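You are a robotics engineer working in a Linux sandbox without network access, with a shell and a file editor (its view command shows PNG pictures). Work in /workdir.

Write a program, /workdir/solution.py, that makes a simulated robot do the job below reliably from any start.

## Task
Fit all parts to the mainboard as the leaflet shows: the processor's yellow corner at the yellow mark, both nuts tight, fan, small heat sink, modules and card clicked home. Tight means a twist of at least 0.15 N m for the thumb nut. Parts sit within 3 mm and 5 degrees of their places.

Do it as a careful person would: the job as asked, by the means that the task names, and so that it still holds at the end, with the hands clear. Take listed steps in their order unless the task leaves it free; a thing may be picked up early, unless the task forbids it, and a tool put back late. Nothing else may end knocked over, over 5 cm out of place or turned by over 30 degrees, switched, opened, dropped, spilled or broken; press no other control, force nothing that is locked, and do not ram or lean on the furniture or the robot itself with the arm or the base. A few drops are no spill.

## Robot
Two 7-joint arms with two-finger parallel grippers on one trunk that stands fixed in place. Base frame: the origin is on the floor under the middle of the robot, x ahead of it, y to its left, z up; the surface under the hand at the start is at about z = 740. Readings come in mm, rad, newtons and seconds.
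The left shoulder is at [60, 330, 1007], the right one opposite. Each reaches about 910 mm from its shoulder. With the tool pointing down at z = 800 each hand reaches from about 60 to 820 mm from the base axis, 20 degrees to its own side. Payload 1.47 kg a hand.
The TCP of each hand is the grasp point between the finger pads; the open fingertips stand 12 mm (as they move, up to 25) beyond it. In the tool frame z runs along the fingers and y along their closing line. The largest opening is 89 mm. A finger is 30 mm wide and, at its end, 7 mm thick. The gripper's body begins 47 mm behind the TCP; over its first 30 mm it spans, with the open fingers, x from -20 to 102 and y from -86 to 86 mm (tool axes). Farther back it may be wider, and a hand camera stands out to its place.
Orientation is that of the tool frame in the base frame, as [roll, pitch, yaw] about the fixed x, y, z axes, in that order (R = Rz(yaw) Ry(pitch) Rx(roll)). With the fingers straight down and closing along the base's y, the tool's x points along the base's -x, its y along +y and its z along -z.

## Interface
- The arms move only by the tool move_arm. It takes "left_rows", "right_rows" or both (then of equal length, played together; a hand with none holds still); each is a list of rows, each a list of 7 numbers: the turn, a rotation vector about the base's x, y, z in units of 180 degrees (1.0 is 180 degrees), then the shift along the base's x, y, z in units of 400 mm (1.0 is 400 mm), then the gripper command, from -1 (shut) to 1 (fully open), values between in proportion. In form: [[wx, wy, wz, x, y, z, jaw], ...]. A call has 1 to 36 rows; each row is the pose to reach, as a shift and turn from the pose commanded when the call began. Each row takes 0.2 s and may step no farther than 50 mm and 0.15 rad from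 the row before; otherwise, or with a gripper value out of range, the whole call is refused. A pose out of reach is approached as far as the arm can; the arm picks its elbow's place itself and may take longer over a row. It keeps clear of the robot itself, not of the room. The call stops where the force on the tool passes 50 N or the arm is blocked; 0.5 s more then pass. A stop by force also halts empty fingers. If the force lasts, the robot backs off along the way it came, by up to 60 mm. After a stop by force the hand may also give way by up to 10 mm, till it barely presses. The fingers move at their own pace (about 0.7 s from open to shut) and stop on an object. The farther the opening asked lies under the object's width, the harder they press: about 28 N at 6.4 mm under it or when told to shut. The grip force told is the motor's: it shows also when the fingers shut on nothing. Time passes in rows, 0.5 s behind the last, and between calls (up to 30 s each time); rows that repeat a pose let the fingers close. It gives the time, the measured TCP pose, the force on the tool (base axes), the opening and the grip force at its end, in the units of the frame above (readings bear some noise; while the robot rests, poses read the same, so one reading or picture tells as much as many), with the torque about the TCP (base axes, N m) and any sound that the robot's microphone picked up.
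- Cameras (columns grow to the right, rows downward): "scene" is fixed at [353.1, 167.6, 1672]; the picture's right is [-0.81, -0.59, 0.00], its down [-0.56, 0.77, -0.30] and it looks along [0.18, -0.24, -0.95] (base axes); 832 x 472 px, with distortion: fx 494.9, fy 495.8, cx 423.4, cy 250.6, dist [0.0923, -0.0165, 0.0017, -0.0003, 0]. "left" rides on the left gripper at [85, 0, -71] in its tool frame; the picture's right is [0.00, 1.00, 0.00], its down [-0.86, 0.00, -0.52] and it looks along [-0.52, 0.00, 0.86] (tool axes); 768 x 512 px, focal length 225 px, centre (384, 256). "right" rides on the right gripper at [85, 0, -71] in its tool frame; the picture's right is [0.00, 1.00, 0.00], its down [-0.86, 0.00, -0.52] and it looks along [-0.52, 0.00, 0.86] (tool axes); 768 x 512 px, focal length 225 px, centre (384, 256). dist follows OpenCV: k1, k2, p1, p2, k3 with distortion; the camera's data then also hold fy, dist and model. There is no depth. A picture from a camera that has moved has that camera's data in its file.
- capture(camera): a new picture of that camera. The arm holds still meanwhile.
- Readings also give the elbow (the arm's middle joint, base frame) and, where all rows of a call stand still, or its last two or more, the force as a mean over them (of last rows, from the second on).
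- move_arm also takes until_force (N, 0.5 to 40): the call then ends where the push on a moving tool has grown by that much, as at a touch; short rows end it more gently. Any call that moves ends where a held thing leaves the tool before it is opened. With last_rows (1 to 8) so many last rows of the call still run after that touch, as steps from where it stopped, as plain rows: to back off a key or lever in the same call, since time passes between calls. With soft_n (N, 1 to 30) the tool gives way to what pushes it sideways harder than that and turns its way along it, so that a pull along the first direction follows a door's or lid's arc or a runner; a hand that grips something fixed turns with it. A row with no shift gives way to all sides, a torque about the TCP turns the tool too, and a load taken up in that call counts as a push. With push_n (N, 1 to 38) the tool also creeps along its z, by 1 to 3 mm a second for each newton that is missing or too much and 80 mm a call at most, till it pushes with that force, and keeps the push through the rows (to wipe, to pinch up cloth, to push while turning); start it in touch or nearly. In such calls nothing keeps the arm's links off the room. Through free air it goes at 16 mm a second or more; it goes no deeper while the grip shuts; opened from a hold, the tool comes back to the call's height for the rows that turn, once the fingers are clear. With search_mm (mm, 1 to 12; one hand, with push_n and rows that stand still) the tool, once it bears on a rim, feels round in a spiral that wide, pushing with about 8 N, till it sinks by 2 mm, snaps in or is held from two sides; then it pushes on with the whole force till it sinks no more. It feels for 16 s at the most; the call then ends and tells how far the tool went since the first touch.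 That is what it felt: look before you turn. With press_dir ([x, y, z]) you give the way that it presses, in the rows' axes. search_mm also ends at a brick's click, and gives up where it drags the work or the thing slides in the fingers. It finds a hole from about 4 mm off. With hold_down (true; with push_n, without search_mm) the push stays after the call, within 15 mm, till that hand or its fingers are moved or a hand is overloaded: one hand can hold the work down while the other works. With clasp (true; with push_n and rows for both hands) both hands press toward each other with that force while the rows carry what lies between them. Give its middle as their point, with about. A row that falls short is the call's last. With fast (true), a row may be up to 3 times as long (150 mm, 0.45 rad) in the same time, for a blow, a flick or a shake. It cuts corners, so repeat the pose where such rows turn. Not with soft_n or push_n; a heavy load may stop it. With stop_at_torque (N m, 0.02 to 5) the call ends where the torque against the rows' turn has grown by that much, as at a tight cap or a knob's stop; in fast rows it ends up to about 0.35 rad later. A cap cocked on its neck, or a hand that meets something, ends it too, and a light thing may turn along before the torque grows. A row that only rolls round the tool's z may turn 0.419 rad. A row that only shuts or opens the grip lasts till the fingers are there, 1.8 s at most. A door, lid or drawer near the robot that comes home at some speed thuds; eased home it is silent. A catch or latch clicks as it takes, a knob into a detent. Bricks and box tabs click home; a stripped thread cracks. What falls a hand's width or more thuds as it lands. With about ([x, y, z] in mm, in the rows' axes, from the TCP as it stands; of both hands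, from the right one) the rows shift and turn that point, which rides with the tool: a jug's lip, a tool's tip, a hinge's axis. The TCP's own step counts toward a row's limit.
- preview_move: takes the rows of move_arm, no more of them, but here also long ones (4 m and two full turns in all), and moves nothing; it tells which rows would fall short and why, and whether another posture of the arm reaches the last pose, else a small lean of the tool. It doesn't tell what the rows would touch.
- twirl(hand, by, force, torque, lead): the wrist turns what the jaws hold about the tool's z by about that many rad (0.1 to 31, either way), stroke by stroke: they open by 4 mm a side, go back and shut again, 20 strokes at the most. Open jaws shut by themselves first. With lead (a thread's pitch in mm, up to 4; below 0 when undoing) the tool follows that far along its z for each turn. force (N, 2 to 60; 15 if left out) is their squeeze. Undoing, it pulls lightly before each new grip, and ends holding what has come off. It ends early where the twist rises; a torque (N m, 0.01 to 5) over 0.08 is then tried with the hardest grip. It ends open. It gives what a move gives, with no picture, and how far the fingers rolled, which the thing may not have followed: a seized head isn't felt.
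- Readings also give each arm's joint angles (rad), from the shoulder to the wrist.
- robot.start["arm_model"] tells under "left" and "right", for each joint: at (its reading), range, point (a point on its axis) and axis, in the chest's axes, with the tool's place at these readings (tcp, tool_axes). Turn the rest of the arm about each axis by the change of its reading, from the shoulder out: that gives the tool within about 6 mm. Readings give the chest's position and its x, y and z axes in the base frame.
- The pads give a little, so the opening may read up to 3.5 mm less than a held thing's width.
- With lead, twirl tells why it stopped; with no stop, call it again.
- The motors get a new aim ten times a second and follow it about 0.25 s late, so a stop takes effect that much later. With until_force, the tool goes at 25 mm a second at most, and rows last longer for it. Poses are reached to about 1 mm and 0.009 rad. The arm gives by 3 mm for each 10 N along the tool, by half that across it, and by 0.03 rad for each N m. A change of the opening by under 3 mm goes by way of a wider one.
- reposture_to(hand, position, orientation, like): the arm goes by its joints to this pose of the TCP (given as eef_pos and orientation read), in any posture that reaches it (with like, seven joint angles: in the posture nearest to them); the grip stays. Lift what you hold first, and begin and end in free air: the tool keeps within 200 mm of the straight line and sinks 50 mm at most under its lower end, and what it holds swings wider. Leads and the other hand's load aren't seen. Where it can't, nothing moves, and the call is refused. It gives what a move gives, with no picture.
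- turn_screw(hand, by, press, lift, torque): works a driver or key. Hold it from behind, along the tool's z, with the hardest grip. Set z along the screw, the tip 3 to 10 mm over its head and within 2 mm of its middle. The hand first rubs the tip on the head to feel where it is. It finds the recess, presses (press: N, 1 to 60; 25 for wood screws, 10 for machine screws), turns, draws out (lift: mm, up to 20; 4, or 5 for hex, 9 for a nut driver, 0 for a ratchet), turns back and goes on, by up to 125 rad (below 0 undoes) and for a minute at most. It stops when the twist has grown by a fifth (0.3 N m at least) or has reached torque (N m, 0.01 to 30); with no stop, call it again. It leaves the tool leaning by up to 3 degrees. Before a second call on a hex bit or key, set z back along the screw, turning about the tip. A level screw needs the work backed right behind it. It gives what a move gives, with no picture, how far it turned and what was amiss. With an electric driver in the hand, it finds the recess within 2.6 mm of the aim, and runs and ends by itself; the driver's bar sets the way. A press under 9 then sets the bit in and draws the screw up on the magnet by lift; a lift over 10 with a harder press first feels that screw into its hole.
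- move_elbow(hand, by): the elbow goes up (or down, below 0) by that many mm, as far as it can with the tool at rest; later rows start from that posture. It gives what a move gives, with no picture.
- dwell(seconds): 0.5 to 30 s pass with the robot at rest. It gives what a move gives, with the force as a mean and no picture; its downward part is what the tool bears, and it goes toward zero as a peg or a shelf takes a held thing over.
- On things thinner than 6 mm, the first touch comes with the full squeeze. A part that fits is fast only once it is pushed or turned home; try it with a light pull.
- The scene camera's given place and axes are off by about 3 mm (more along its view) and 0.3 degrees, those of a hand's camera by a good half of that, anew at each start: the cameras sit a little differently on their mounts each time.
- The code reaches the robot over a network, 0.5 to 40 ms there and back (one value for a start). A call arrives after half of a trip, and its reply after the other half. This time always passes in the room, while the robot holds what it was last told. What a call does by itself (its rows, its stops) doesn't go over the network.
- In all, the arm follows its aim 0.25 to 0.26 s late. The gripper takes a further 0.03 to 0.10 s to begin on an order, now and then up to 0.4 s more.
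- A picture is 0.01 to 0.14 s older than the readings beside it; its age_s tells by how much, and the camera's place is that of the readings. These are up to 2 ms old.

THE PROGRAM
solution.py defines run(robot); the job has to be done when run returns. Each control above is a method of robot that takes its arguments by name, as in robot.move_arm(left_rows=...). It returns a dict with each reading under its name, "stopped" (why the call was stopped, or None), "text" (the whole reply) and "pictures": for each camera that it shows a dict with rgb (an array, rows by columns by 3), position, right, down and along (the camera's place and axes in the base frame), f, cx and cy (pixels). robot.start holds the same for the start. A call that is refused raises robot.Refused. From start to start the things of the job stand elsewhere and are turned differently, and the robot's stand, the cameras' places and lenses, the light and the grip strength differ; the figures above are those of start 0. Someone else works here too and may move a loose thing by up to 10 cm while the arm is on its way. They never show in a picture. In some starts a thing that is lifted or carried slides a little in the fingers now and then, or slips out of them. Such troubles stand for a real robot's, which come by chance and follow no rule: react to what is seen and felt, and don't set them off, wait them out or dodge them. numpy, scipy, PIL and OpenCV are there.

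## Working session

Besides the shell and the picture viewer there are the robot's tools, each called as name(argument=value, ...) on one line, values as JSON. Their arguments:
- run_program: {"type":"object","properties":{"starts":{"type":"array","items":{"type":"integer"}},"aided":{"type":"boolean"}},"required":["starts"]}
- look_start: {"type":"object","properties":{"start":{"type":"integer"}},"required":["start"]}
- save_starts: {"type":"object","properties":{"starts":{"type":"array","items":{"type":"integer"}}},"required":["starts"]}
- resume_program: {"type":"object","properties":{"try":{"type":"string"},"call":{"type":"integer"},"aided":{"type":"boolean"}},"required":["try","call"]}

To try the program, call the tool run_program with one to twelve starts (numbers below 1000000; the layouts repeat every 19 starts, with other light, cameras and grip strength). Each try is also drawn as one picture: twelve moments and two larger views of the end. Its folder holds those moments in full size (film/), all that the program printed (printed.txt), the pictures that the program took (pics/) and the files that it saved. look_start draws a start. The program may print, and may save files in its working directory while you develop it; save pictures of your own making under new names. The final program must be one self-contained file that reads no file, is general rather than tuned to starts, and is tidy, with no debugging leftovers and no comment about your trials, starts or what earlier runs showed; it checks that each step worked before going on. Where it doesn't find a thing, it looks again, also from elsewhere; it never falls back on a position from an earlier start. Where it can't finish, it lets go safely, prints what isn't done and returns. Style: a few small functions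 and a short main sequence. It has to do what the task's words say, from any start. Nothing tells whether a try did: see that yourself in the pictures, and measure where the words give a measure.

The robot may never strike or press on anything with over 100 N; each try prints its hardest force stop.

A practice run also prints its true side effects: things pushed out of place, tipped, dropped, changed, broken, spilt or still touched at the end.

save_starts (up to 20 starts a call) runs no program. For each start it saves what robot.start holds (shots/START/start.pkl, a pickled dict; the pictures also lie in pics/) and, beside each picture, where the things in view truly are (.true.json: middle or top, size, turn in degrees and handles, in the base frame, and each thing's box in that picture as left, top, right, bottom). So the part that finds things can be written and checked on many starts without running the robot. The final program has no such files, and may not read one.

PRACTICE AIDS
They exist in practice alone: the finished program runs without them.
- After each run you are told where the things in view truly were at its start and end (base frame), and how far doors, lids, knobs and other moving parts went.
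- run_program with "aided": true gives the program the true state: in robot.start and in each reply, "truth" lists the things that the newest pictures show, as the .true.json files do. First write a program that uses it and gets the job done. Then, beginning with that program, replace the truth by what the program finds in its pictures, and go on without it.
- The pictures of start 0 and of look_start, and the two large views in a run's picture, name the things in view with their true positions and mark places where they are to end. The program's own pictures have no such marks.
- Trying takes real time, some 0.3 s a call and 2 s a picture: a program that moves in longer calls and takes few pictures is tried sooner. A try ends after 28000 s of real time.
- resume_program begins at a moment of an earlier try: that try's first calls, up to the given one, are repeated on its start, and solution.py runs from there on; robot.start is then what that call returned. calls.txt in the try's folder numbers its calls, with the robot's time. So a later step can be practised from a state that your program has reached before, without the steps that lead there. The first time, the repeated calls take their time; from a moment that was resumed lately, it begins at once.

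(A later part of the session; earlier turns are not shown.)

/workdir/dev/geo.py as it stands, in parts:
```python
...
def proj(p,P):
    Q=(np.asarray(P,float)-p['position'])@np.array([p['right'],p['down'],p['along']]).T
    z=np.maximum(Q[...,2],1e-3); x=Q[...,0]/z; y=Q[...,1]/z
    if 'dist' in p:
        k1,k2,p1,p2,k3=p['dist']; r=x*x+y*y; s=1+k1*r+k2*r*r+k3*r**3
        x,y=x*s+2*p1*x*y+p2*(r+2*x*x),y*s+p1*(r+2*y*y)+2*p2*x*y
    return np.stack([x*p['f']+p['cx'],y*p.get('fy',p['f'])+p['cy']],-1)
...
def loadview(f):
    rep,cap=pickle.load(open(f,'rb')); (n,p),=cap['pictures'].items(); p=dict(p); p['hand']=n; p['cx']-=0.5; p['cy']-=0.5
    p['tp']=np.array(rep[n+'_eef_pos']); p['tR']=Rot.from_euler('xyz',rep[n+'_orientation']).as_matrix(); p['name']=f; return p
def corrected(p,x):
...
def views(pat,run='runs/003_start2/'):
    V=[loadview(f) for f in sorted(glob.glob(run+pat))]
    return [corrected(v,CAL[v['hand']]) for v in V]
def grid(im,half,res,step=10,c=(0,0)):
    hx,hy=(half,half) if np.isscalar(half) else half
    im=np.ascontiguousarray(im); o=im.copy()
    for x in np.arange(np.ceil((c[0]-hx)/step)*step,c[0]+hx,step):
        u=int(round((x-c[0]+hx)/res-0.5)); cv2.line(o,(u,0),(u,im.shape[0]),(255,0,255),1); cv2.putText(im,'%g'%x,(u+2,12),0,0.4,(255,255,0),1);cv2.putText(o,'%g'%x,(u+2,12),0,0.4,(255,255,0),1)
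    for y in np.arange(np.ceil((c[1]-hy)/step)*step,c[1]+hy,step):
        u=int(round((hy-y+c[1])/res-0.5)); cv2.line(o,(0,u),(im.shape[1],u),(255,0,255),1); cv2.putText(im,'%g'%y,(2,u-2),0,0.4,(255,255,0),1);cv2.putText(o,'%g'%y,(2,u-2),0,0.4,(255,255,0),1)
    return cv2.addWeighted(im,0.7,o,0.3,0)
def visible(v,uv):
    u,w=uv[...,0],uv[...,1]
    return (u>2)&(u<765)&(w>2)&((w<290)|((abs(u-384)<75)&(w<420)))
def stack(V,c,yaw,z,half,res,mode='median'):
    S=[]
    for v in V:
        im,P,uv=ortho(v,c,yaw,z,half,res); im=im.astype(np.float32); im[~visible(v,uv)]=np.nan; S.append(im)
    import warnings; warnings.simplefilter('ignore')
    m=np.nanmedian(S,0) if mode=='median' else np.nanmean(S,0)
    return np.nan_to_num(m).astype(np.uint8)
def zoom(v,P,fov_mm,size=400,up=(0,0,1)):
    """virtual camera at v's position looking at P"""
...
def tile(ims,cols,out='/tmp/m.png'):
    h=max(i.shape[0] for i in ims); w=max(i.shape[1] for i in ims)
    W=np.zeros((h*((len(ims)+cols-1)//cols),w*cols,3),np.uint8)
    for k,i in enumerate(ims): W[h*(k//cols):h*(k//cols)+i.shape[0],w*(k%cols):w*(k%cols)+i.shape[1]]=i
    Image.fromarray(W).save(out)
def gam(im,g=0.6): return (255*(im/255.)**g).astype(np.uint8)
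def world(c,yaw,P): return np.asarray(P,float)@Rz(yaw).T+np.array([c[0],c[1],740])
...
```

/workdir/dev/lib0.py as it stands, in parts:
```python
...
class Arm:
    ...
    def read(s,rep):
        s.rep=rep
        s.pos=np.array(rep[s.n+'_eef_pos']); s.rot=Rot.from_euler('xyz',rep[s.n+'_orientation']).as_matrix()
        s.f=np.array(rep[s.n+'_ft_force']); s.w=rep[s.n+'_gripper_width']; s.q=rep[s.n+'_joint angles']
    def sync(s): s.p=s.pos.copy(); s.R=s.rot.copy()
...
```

View /tmp/m.png

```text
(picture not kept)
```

```bash
cd /workdir; python3 - <<'EOF'
import sys; sys.path.insert(0,'dev')
from geo import *
ims=[]
for i in (0,3,1,4,2,5):
    p=list(pickle.load(open(f'runs/003_start2/leaf{i}.pkl','rb'))['pictures'].values())[0]
    ims.append(cv2.resize(p['rgb'][::-1,::-1][90:440,130:640],None,fx=1.5,fy=1.5,interpolation=cv2.INTER_CUBIC))
tile(ims,2,'/tmp/l.png')
EOF
```

```text
(no output)
```

View /tmp/l.png

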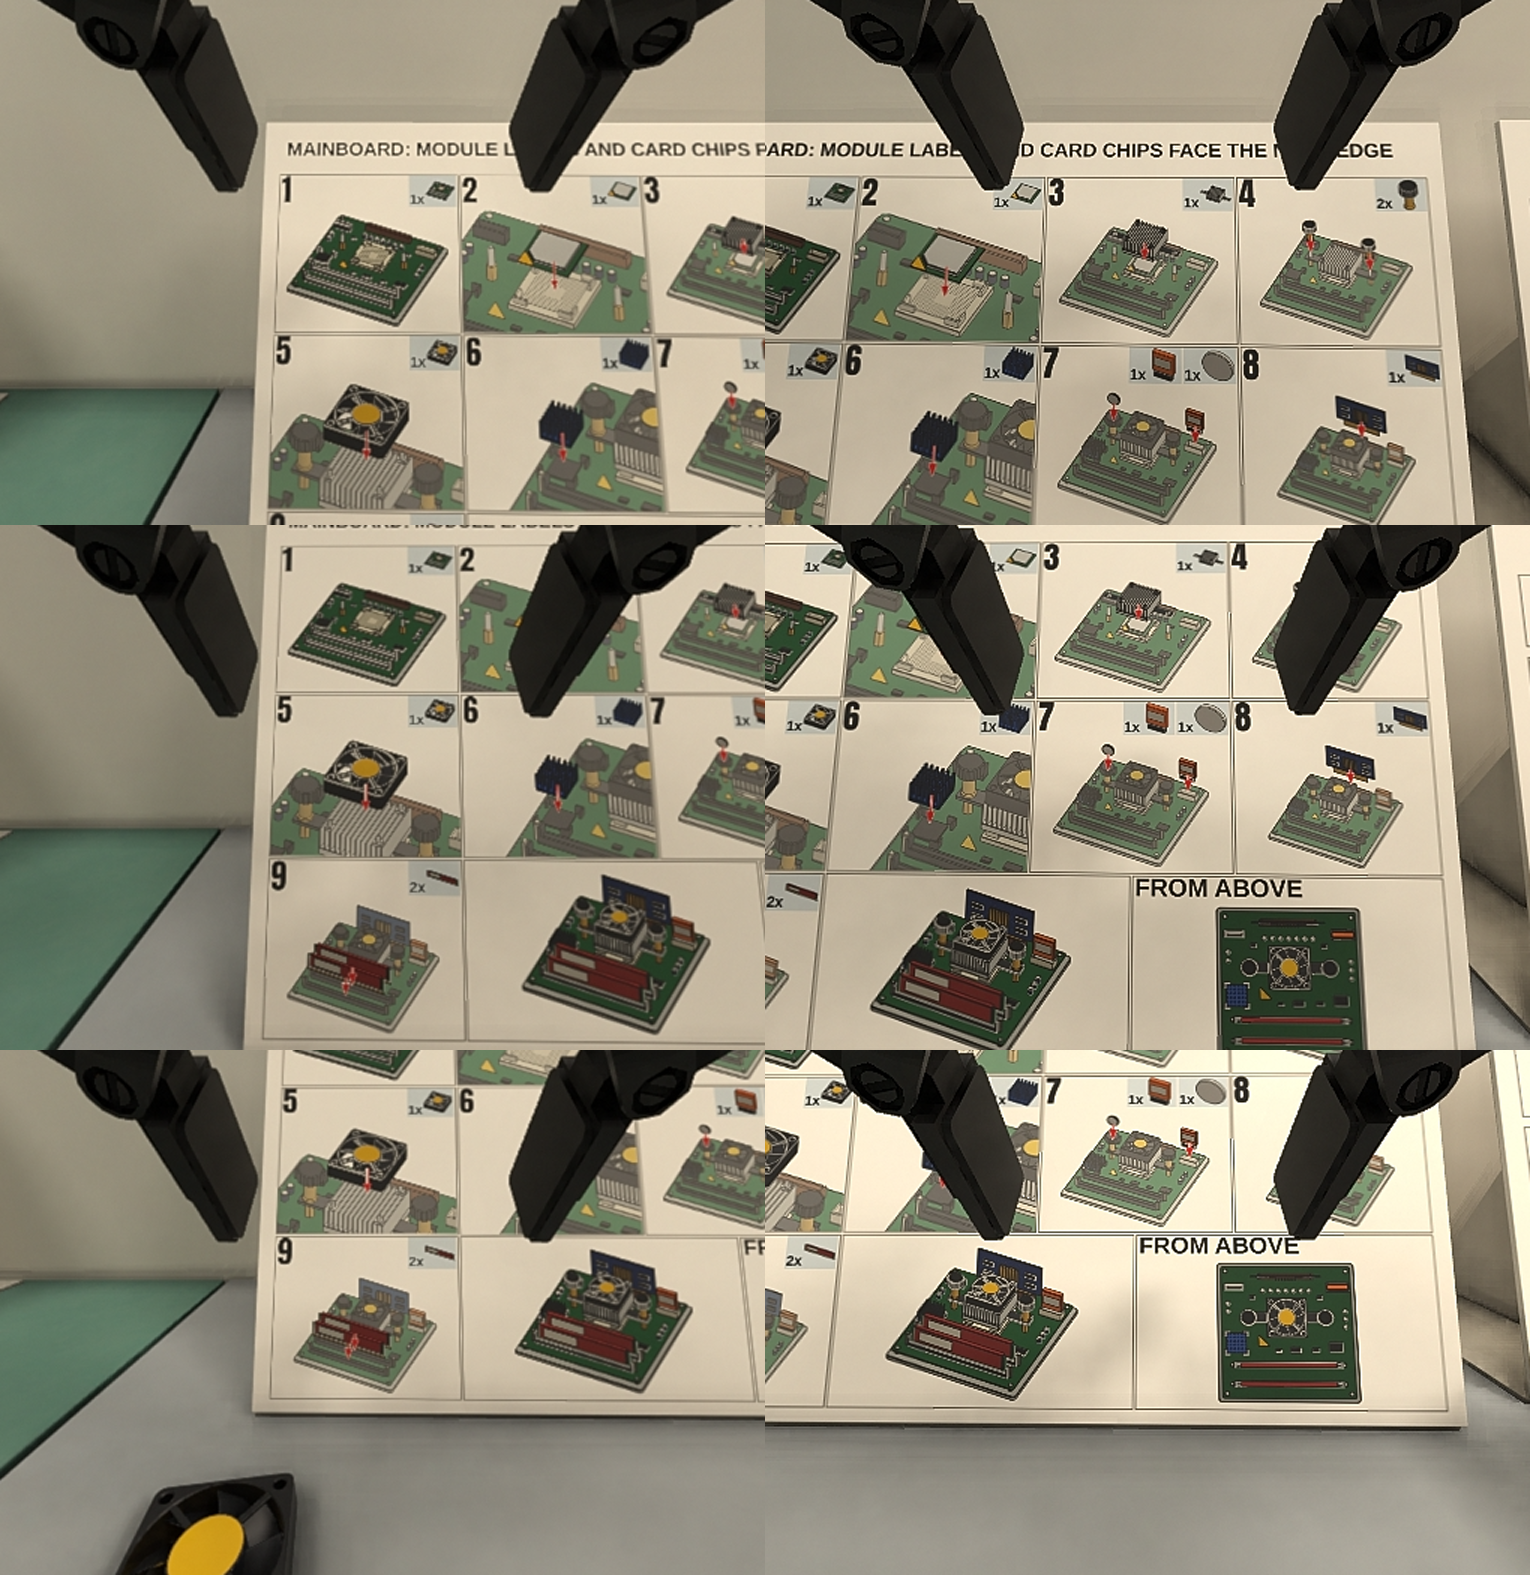

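```bash
cd /workdir; python3 - <<'EOF'
import sys; sys.path.insert(0,'dev')
from geo import *
V=views('*_[0-9][0-9].pkl')
def near(P,r=190): return [v for v in V if np.linalg.norm(v['position']-P)<r]
ims=[]
def o(c,yaw,z,half,res,step=5,g=0.7):
    P=np.array([c[0],c[1],z]); return grid(gam(stack(near(P),c,yaw,z,half,res),g),half,res,step)
ims=[o((424,-167),-95,762,25,0.1),o((424,-167),-95,764.5,25,0.1),o((717,125),-82,755,30,0.12),o((637,175),163,758,20,0.08),o((636,-233),-84,765,30,0.12),o((636,-233),-84,748,(62,62),0.25,10)]
tile(ims,3)
EOF
```

```text
(no output)
```

View /tmp/m.png

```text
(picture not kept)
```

```bash
cd /workdir; python3 - <<'EOF'
import sys; sys.path.insert(0,'dev')
from geo import *
V=views('*_[0-9][0-9].pkl'); ims=[]
def side(V,P,n):
    V=[v for v in V if visible(v,proj(v,P)) and (P-v['position'])@v['along']>40]
    def key(v):
        d=P-v['position']; r=np.linalg.norm(d); return d@v['along']+250*abs(d[2])/r
    return sorted(V,key=key)[:n]
for P,f in [((510,141,770),190),(world((565,-25),-95.2,(-68,-56,25)),70),(world((565,-25),-95.2,(0,72,22)),100)]:
    P=np.array(P,float)
    for v in side([v for v in V if np.linalg.norm(v['position']-P)<220],P,3): ims.append(gam(zoom(v,P,f,(500,350))['rgb']))
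P=np.array([509,103,777.])
for v in [v for v in V if 'ch_' in v['name']][3:6]: ims.append(gam(zoom(v,P,150,(500,350))['rgb']))
tile(ims,3,'/tmp/l.png')
EOF
```

```text
(no output)
```

View /tmp/l.png

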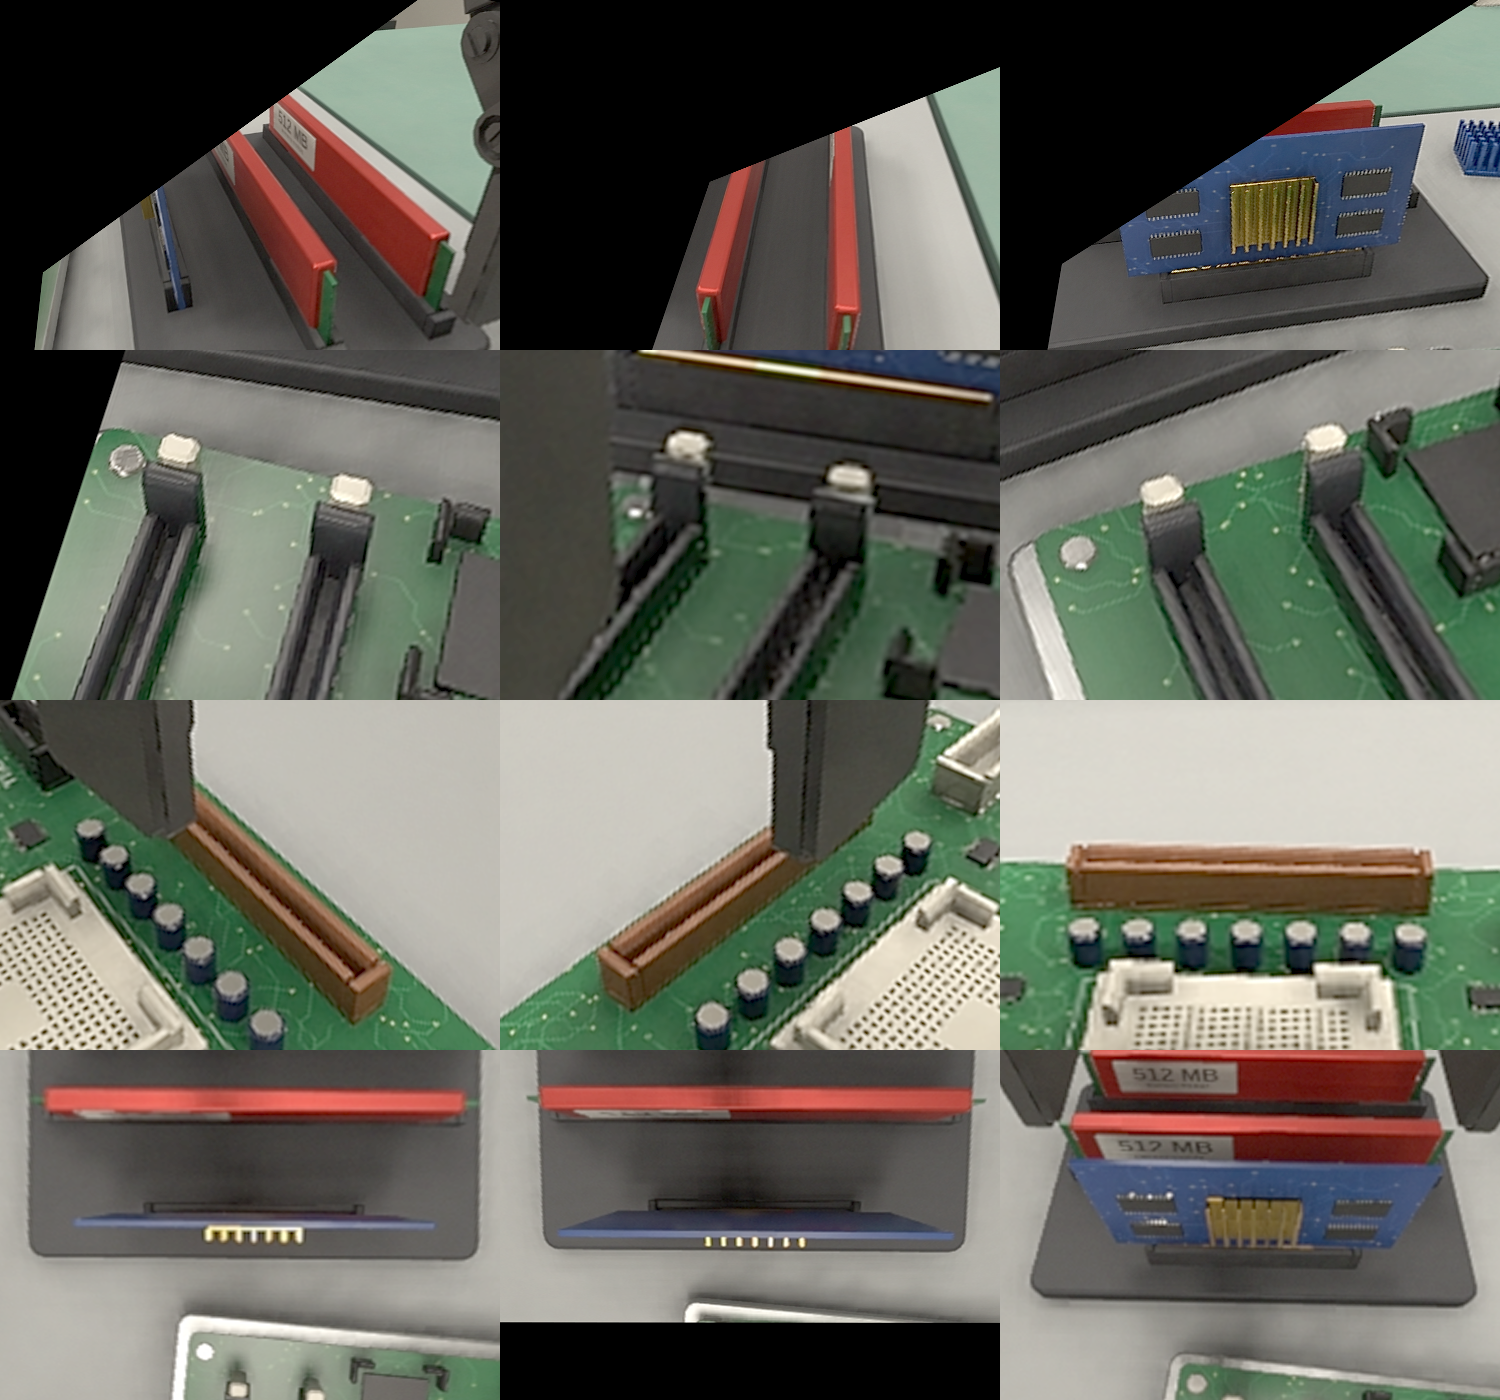

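```bash
mkdir -p /workdir/src && cd /workdir && cat > src/a_head.py <<'EOF'
"""Assembles the mainboard kit in the order of its leaflet.

Every thing is described by a few convex solids.  The hand cameras find a thing
by matching its top view, then by fitting its edges.  Each part is picked up,
measured in the fingers, pressed home by force and checked before the next.
Lengths are in mm, angles in degrees unless said otherwise.
"""
import itertools
import math

import cv2
import numpy as np
from scipy.spatial.transform import Rotation

TABLE_Z = 740.0


class Trouble(Exception):
    """A step did not work."""


# ---------------------------------------------------------------- poses

def pose(x=0.0, y=0.0, z=0.0, yaw=0.0, pitch=0.0, roll=0.0):
    frame = np.eye(4)
    frame[:3, :3] = Rotation.from_euler("xyz", [roll, pitch, yaw], degrees=True).as_matrix()
    frame[:3, 3] = x, y, z
    return frame


def nudge(step):
    """The pose of a small shift (3 values) and rotation vector (3 values)."""
    frame = np.eye(4)
    frame[:3, :3] = cv2.Rodrigues(np.radians(step[3:6]))[0]
    frame[:3, 3] = step[:3]
    return frame


def gap(a, b):
    """Shift and rotation vector from pose a to pose b, in a's axes."""
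    between = inv(a) @ b
    return np.r_[between[:3, 3], Rotation.from_matrix(between[:3, :3]).as_rotvec(degrees=True)]


def moved(frame, points):
    return np.asarray(points, float) @ frame[:3, :3].T + frame[:3, 3]


def raised(frame, height):
    return pose(z=height) @ frame


def yaw_of(frame):
    return math.degrees(math.atan2(-frame[0, 1], frame[1, 1]))


def unit(vectors):
    return vectors / np.maximum(np.linalg.norm(vectors, axis=-1, keepdims=True), 1e-9)


inv, norm = np.linalg.inv, np.linalg.norm


EOF
cat > src/b_shape.py <<'EOF'
# ---------------------------------------------------------------- shapes

GREY, WHITE, STEEL = (165, 165, 160), (230, 225, 210), (210, 210, 205)
BLACK, DARK, PITCH = (52, 52, 52), (70, 70, 70), (18, 18, 18)
GREEN, YELLOW, BRASS, BROWN = (35, 105, 50), (235, 185, 50), (170, 125, 40), (135, 70, 40)
RED, ORANGE, BLUE, NAVY = (215, 50, 45), (220, 110, 35), (50, 95, 190), (25, 50, 115)


def prism(outline, low, high, colour, standing=False):
    """A convex outline (anticlockwise) drawn out along z, or along y if standing."""
    outline = np.array(outline, float)
    n = len(outline)
    corners = np.vstack([np.c_[outline, np.full(n, low)], np.c_[outline, np.full(n, high)]])
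    sides = unit(np.roll(outline, -1, 0) - outline)
    normals = np.vstack([np.c_[sides[:, 1], -sides[:, 0], np.zeros(n)], [0, 0, -1], [0, 0, 1]])
    if standing:
        corners, normals = corners[:, [0, 2, 1]], normals[:, [0, 2, 1]]
    ring = [(i, (i + 1) % n) for i in range(n)]
    edges = ring + [(i + n, j + n) for i, j in ring] + [(i, i + n) for i in range(n)]
    return corners, normals, np.array(edges), colour


def box(x, y, half_x, half_y, low, high, colour, bevel=0.0):
    signs = [(1, -1), (1, 1), (-1, 1), (-1, -1)]
    outline = [(x + a * half_x, y + b * half_y) for a, b in signs]
    if bevel:
        outline = [(x + a * (half_x - bevel * cut), y + b * (half_y - bevel * (1 - cut)))
                   for a, b in signs for cut in ((1, 0) if a * b < 0 else (0, 1))]
    return prism(outline, low, high, colour)


def disc(x, y, radius, low, high, colour, sides=12, standing=False):
    angles = np.arange(sides) * 2 * np.pi / sides
    radius *= 3 / (1 + 2 * math.cos(math.pi / sides))
    return prism(np.c_[x + radius * np.cos(angles), y + radius * np.sin(angles)], low, high, colour, standing)


class Shape:
    """Coloured convex solids in a thing's own frame, whose origin is under its middle."""

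    def __init__(self, solids):
        corners, normals, edges, colours = zip(*solids)
        self.solids = list(solids)
        self.corners = np.vstack(corners)
        self.normals = np.vstack(normals)
        self.offsets = np.hstack([(c @ n.T).max(0) for c, n in zip(corners, normals)])
        firsts = np.cumsum([0] + [len(c) for c in corners])
        self.edges = np.vstack([e + first for e, first in zip(edges, firsts)])
        counts = [len(n) for n in normals]
        self.first_face = np.cumsum([0] + counts[:-1])
        self.owner = np.repeat(np.arange(len(counts)), counts)
        self.colours = np.array(colours, float)[self.owner]
        self.low, self.high = self.corners.min(0), self.corners.max(0)

    def cast(self, frame, origin, rays):
        """Range and shaded colour of what each ray meets first."""
        origin, rays = moved(inv(frame), origin), rays @ frame[:3, :3]
        ranges, colours = np.full(len(rays), np.inf), np.zeros((len(rays), 3))
        walls = (np.array([self.low, self.high])[:, None] - origin) / (rays + 1e-12)
        near = np.flatnonzero(walls.min(0).max(1) <= walls.max(0).min(1))
        for some in np.array_split(near, len(near) // 2000 + 1):
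            slope = (rays[some] @ self.normals.T + 1e-9).astype(np.float32)
            reach = (self.offsets - self.normals @ origin).astype(np.float32) / slope
            enter = np.where(slope < 0, reach, -np.inf)
            first = np.maximum.reduceat(enter, self.first_face, 1)
            last = np.minimum.reduceat(np.where(slope > 0, reach, np.inf), self.first_face, 1)
            first[(first > last) | (first < 0)] = np.inf
            face = np.where(self.owner == first.argmin(1)[:, None], enter, -np.inf).argmax(1)
            light = 0.6 + 0.4 * np.clip(self.normals[face] @ frame[2, :3], 0, 1)
            ranges[some], colours[some] = first.min(1), self.colours[face] * light[:, None]
        return ranges, colours


def render(scene, origin, rays):
    """Range and colour along rays through a scene, a list of (shape, pose)."""
    ranges, colours = np.full(len(rays), np.inf), np.tile(np.array(GREY, float), (len(rays), 1))
    for shape, frame in scene:
        new_ranges, new_colours = shape.cast(frame, origin, rays)
        nearer = new_ranges < ranges
        ranges[nearer], colours[nearer] = new_ranges[nearer], new_colours[nearer]
    return ranges, colours


EOF
cat > src/d_fit.py <<'EOF'
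# ---------------------------------------------------------------- seeing

OPPONENT = np.array([[1 / 3, 1 / 3, 1 / 3], [1, -1, 0], [0.5, 0.5, -1]])
CLAW = (255, 0, 255)


def finger_shape(width):
    """What the fingers, their links and the gripper's body hide, in the tool frame."""
    tip = 12.5 + 13 * math.sqrt(max(0.0, 1 - (width / 89) ** 2))
    solids = [box(-5, 0, 42, 90, -140, -47, CLAW)]
    for side in (-1, 1):
        solids += [box(0, side * (width / 2 + 5), 16.5, 5.5, tip - 60, tip, CLAW),
                   box(0, side * (width / 2 + 30), 20, 28, -80, tip - 32, CLAW)]
    return Shape(solids)


class View:
    """One picture, with its camera's pose and what the gripper hides of it."""

    def __init__(self, picture, mount, hidden):
        self.image = picture["rgb"].astype(np.float32)
        self.told = np.eye(4)
        axes = np.array([picture["right"], picture["down"], picture["along"]]).T
        self.told[:3, :3] = Rotation.from_matrix(axes).as_matrix()
        self.told[:3, 3] = picture["position"]
        self.camera = self.told @ mount
        self.focal, self.centre = picture["f"], np.array([picture["cx"], picture["cy"]]) - 0.5
        self.hidden = hidden

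    def project(self, points, camera=None):
        local = moved(inv(self.camera if camera is None else camera), points)
        return self.focal * local[..., :2] / np.maximum(local[..., 2:], 1.0) + self.centre

    def rays(self, pixels):
        flat = (pixels - self.centre) / self.focal
        return unit(np.c_[flat, np.ones(len(flat))]) @ self.camera[:3, :3].T

    def inside(self, pixels):
        return ((pixels > 6) & (pixels < np.array(self.image.shape[1::-1]) - 7)).all(-1)

    def sample(self, pixels):
        return cv2.remap(self.image, pixels.astype(np.float32), None, cv2.INTER_LINEAR)


def visible_edges(shape, frame, view, others, limit=500):
    """Points on the shape's edges where the view should show a clear change of colour."""
    ends = shape.corners[shape.edges]
    seen = view.project(moved(frame, ends))
    lengths = np.minimum(norm(seen[:, 1] - seen[:, 0], axis=1), 600)
    counts = np.round(lengths / max(3.0, lengths.sum() / (6 * limit))).astype(int)
    edge = np.repeat(np.arange(len(ends)), counts)
    share = (np.arange(len(edge)) - np.repeat(np.cumsum(counts) - counts, counts) + 0.5) / counts[edge]
    points = ends[edge, 0] + share[:, None] * (ends[edge, 1] - ends[edge, 0])
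    placed = moved(frame, points)
    pixels = view.project(placed)
    across = unit(seen[edge, 1] - seen[edge, 0]) @ [[0, 1], [-1, 0]]
    scene, eye = [(shape, frame)] + others + view.hidden, view.camera[:3, 3]
    keep = view.inside(pixels)
    keep[keep] = render(scene, eye, view.rays(pixels[keep]))[0] > norm(placed[keep] - eye, axis=1) - 0.4
    points, pixels, across, edge = points[keep], pixels[keep], across[keep], edge[keep]
    a, b, c, d = (render(scene, eye, view.rays(pixels + s * across))[1] for s in (-1.6, -0.2, 0.2, 1.6))
    change, wide = (c - b) @ OPPONENT.T, (d - a) @ OPPONENT.T
    keep = (norm(change, axis=1) > 22) & (norm(wide - change, axis=1) < 0.5 * norm(change, axis=1))
    keep &= (a[:, 1] > 0) & (d[:, 1] > 0)
    return points[keep], across[keep], change[keep], edge[keep]


def edge_offsets(view, pixels, across, change, reach):
    """How far along `across` each expected change really lies (px), and whether it was found."""
    steps = np.arange(-reach - 1.5, reach + 1.6, 0.5)
    line = pixels[:, None] + steps[:, None] * across[:, None]
    along = across[:, None] @ [[0, 1], [-1, 0]]
    profile = sum(view.sample(line + s * along) for s in (-1, 0, 1)) @ OPPONENT.T / 3
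    slope = profile[:, 4:] - profile[:, :-4] + profile[:, 3:-1] - profile[:, 1:-3]
    match = np.maximum((slope * unit(change)[:, None]).sum(2), 0)
    match *= (match / (norm(slope, axis=2) + 1e-6)) ** 2
    steps, rows = steps[2:-2], np.arange(len(pixels))
    peaks = (match[:, 1:-1] >= match[:, :-2]) & (match[:, 1:-1] > match[:, 2:])
    worth = np.minimum(match[:, 1:-1], 1.2 * norm(change, axis=1)[:, None]) * peaks
    best = (worth / (1 + (steps[1:-1] / reach) ** 2)).argmax(1) + 1
    before, top, after = match[rows, best - 1], match[rows, best], match[rows, best + 1]
    offset = steps[best] + 0.25 * (after - before) / np.maximum(2 * top - before - after, 1e-6)
    return offset, peaks[rows, best - 1] & (top > np.maximum(8, 0.18 * norm(change, axis=1)))


def settle(predict, edges, views, slack, reach):
    """Robust least squares: the small step that lays predict(step) on the pictures' edges."""
    step, start = np.zeros(len(slack)), predict(np.zeros(len(slack)))
    across = np.vstack([e[1] for e in edges])
    found = [edge_offsets(view, p, e[1], e[2], reach) for view, p, e in zip(views, start, edges)]
    offset, good = (np.hstack(column) for column in zip(*found))
    start = np.vstack(start)
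    slopes = np.array([((np.vstack(predict(d)) - start) * across).sum(1) / 0.05
                       for d in 0.05 * np.eye(len(slack))]).T
    for scale in np.geomspace(reach, max(0.4, reach / 6), 8):
        weight = good / (1 + ((offset - slopes @ step) / scale) ** 2) ** 2
        stiffness = slopes.T @ (slopes * weight[:, None]) + np.diag(2.0 / np.square(slack))
        step = np.linalg.solve(stiffness, slopes.T @ (weight * offset))
    return step, good & (abs(offset - slopes @ step) < 1.0)


ON_TABLE = (8, 8, 0.5, 0.001, 0.001, 8)


def fit(shape, frame, views, others=(), slack=ON_TABLE, reaches=(7, 4, 2.5, 2)):
    """The shape's pose refined on the views, and the share of its edges that they confirm."""
    score = 0.0
    for reach in reaches:
        edges = [visible_edges(shape, frame, view, list(others)) for view in views]
        used = [(view, e) for view, e in zip(views, edges) if len(e[0]) >= 8]
        if not used:
            return frame, 0.0
        step, agree = settle(lambda s: [v.project(moved(frame @ nudge(s), e[0])) for v, e in used],
                             [e for _, e in used], [v for v, _ in used], slack, reach)
        frame, score = frame @ nudge(step), agree.mean()
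    return frame, score


EOF
cat > dev/measure.py <<'EOF'
import sys,glob,pickle; sys.path.insert(0,'/workdir/dev')
for f in ['a_head','b_shape','d_fit']: exec(open(f'/workdir/src/{f}.py').read())
from PIL import Image
from geo import tile,gam
np.set_printoptions(precision=2,suppress=True,linewidth=150)
CAL={'right':np.array([0.978,-0.992,0.43,-0.184,-0.108,0.131]),'left':np.array([0.464,0.493,-0.024,0.114,0.139,0.001])}
for k in CAL: CAL[k][3:]*=0.573
def tcp(rep,n):
    T=np.eye(4); T[:3,:3]=Rotation.from_euler('xyz',rep[n+'_orientation']).as_matrix(); T[:3,3]=rep[n+'_eef_pos']; return T
def load(pat,run='/workdir/runs/003_start2/'):
    out=[]
    for f in sorted(glob.glob(run+pat)):
        rep,cap=pickle.load(open(f,'rb')); (n,p),=cap['pictures'].items()
        v=View(p,nudge(CAL[n]),[(finger_shape(rep[n+'_gripper_width']),tcp(rep,n))]); v.hand=n; v.name=f.split('/')[-1]; v.tcp=tcp(rep,n); out.append(v)
    return out
def overlay(shape,frame,v,others=(),size=500,pad=12):
    pts,ac,ch,_=visible_edges(shape,frame,v,list(others))
    px=v.project(moved(frame,shape.corners)); lo=np.clip(px.min(0)-pad,0,[767,511]); hi=np.clip(px.max(0)+pad,0,[767,511])
    s=size/max(max(hi-lo),20); M=np.array([[s,0,-lo[0]*s],[0,s,-lo[1]*s]])
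    im=gam(np.clip(cv2.warpAffine(v.image,M,(size,size),flags=cv2.INTER_CUBIC),0,255),0.7)
    if len(pts):
        p=v.project(moved(frame,pts)); off,good=edge_offsets(v,p,ac,ch,2)
        for q,o,g in zip((p-lo)*s,off,good): cv2.circle(im,tuple(int(round(a)) for a in q),1,(0,255,255) if g and abs(o)<1 else (255,0,255),-1)
    return im
def tune(make,dims,frame,views,others=(),slack=(8,8,.001,.001,.001,8),reaches=(5,4,3,2.5,2,2),cams=False,fixed=()):
    keys=[k for k in dims if k not in fixed]; dims=dict(dims)
    for reach in reaches:
        sh=Shape(make(**dims)); E=[visible_edges(sh,frame,v,list(others)) for v in views]
        U=[(v,e) for v,e in zip(views,E) if len(e[0])>8]
        sh_t=[]
        for v,e in U:
            a,b=sh.corners[sh.edges[e[3],0]],sh.corners[sh.edges[e[3],1]]; sh_t.append(norm(e[0]-a,axis=1)/norm(b-a,axis=1))
        n=len(keys)
        def predict(s):
            c=Shape(make(**{**dims,**{k:dims[k]+s[6+i] for i,k in enumerate(keys)}})).corners; out=[]
            for (v,e),t in zip(U,sh_t):
                a,b=c[sh.edges[e[3],0]],c[sh.edges[e[3],1]]
                cam=v.camera@nudge(s[6+n+6*(v.hand=='left'):][:6]) if cams else None
                out.append(v.project(moved(frame@nudge(s),a+t[:,None]*(b-a)),cam))
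            return out
        step,agree=settle(predict,[e for v,e in U],[v for v,e in U],list(slack)+[1.5]*n+([1,1,1,.2,.2,.2]*2 if cams else []),reach)
        frame=frame@nudge(step)
        for i,k in enumerate(keys): dims[k]+=step[6+i]
        if cams:
            for v in views: v.camera=v.camera@nudge(step[6+n+6*(v.hand=='left'):][:6])
    print('pose',frame[:3,3],round(yaw_of(frame),2),gap(pose(*frame[:3,3],yaw_of(frame)),frame)[3:5],'agree',agree.mean().round(2),len(agree),{k:round(float(x),2) for k,x in dims.items()})
    return frame,dims
EOF
cat > /tmp/t1.py <<'EOF'
exec(open('/workdir/dev/measure.py').read())
def board(h,p,sy,sh,sz,ux,uz,ur,hz,ix,iy,ih,iz,ma,mb,mw,mz,ml,tz,vy,vl,vw,vz,cx,cy,cl,cw,cz,fx,fy,fl,fw,fz,tx,ty,tl):
    S=[box(0,0,h,h,p-1.6,p,GREEN,3),box(0,sy,sh,sh,p,sz,WHITE),box(ix,iy,ih,ih,p,iz,BLACK),
       prism([(tx,ty),(tx+tl,ty),(tx,ty+tl)],p,p+.1,YELLOW),
       box(0,vy,vl,vw,p,vz,BROWN),box(cx,cy,cl,cw,p,cz,BLACK),box(fx,fy,fl,fw,p,fz,WHITE)]
    for y in (ma,mb):
        S+=[box(0,y,ml,mw,p,mz,BLACK)]+[box(s*(ml-1.5),y,1.5,mw,p,tz,BLACK) for s in (-1,1)]
    for s in (-1,1): S+=[disc(s*ux,sy,4,p,hz,(70,70,15),6),disc(s*ux,sy,ur,hz,uz,STEEL,8)]
    return S
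d=dict(h=85,p=15.5,sy=18,sh=26,sz=20,ux=50,uz=45,ur=2.5,hz=28,ix=-66,iy=-15,ih=11,iz=17.5,ma=-44,mb=-68,mw=4,mz=23,ml=70.5,tz=36,vy=72,vl=35.5,vw=4,vz=26,cx=-68,cy=58,cl=13,cw=4.5,cz=25,fx=68,fy=58,fl=17,fw=6.5,fz=25,tx=-37,ty=-19,tl=14)
V=load('board*.pkl')
import time; t=time.time()
T,d=tune(board,d,pose(565,-25,740,-95.2),V,cams=True,fixed=['p'],reaches=(5,4,3,3,2.5,2,2,2))
print(time.time()-t)
sh=Shape(board(**d))
for h in ('right','left'):
    v=[v for v in V if v.hand==h][0]; print(h,gap(v.told,v.camera).round(3).tolist())
for v in V:
    t=time.time();F,s=fit(sh,T,[v],slack=(8,8,3,.001,.001,8),reaches=(2,2)); print(v.name,gap(T,F),round(s,2),round(time.time()-t,2))
tile([overlay(sh,T,V[i],size=760) for i in (1,3,7,10)],2)
EOF
python3 /tmp/t1.py
```

```text
pose [564.78 -25.01 740.  ] -95.2 [-0. -0.] agree 0.73 19711 {'h': 84.82, 'p': 15.5, 'sy': 18.0, 'sh': 25.91, 'sz': 20.16, 'ux': 50.14, 'uz': 45.3, 'ur': 1.49, 'hz': 28.4, 'ix': -66.01, 'iy': -15.0, 'ih': 10.84, 'iz': 17.24, 'ma': -42.93, 'mb': -66.94, 'mw': 3.88, 'mz': 23.5, 'ml': 69.79, 'tz': 31.71, 'vy': 72.76, 'vl': 36.18, 'vw': 4.36, 'vz': 25.13, 'cx': -67.9, 'cy': 57.9, 'cl': 12.74, 'cw': 4.4, 'cz': 27.11, 'fx': 67.91, 'fy': 57.95, 'fl': 14.95, 'fw': 6.43, 'fz': 25.84, 'tx': -37.1, 'ty': -19.06, 'tl': 14.27}
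9.766737461090088
right [0.916, -0.984, 0.382, -0.095, -0.04, 0.067]
left [0.709, 0.282, -0.119, -0.048, -0.037, 0.015]
board_00.pkl [ 0.1  -0.06 -0.13  0.   -0.    0.  ] 0.73 0.06
board_01.pkl [-0.01 -0.08  0.07  0.   -0.    0.01] 0.62 0.09
board_02.pkl [-0.05  0.04  0.06 -0.    0.    0.01] 0.87 0.09
board_03.pkl [-0.02 -0.06 -0.08  0.    0.   -0.04] 0.83 0.06
board_04.pkl [-0.05 -0.03  0.07 -0.   -0.    0.01] 0.76 0.09
board_05.pkl [-0.01 -0.04 -0.07 -0.   -0.    0.01] 0.76 0.08
board_06.pkl [-0.04 -0.15  0.07 -0.    0.    0.01] 0.9 0.06
board_07.pkl [-0.19 -0.04  0.16 -0.    0.    0.01] 0.82 0.09
board_08.pkl [ 0.02  0.01  0.06 -0.    0.   -0.02] 0.71 0.09
board_09.pkl [ 0.2  -0.21  0.01  0.   -0.    0.04] 0.86 0.06
board_10.pkl [-0.01 -0.07 -0.1   0.   -0.    0.01] 0.86 0.09
board_11.pkl [ 0.01  0.02 -0.06 -0.   -0.   -0.  ] 0.85 0.08
boardl_00.pkl [-0.06  0.55  0.46 -0.   -0.    0.02] 0.82 0.06
boardl_01.pkl [-0.04  0.59  0.11  0.   -0.   -0.01] 0.79 0.12
boardl_02.pkl [ 0.06  0.41  0.3  -0.    0.    0.03] 0.87 0.08
boardl_03.pkl [-0.    0.75  0.34  0.    0.    0.  ] 0.73 0.14
boardl_04.pkl [ 0.56  0.39  0.21  0.   -0.   -0.04] 0.78 0.07
boardl_05.pkl [ 0.1   0.5   0.3  -0.   -0.    0.01] 0.69 0.09
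```

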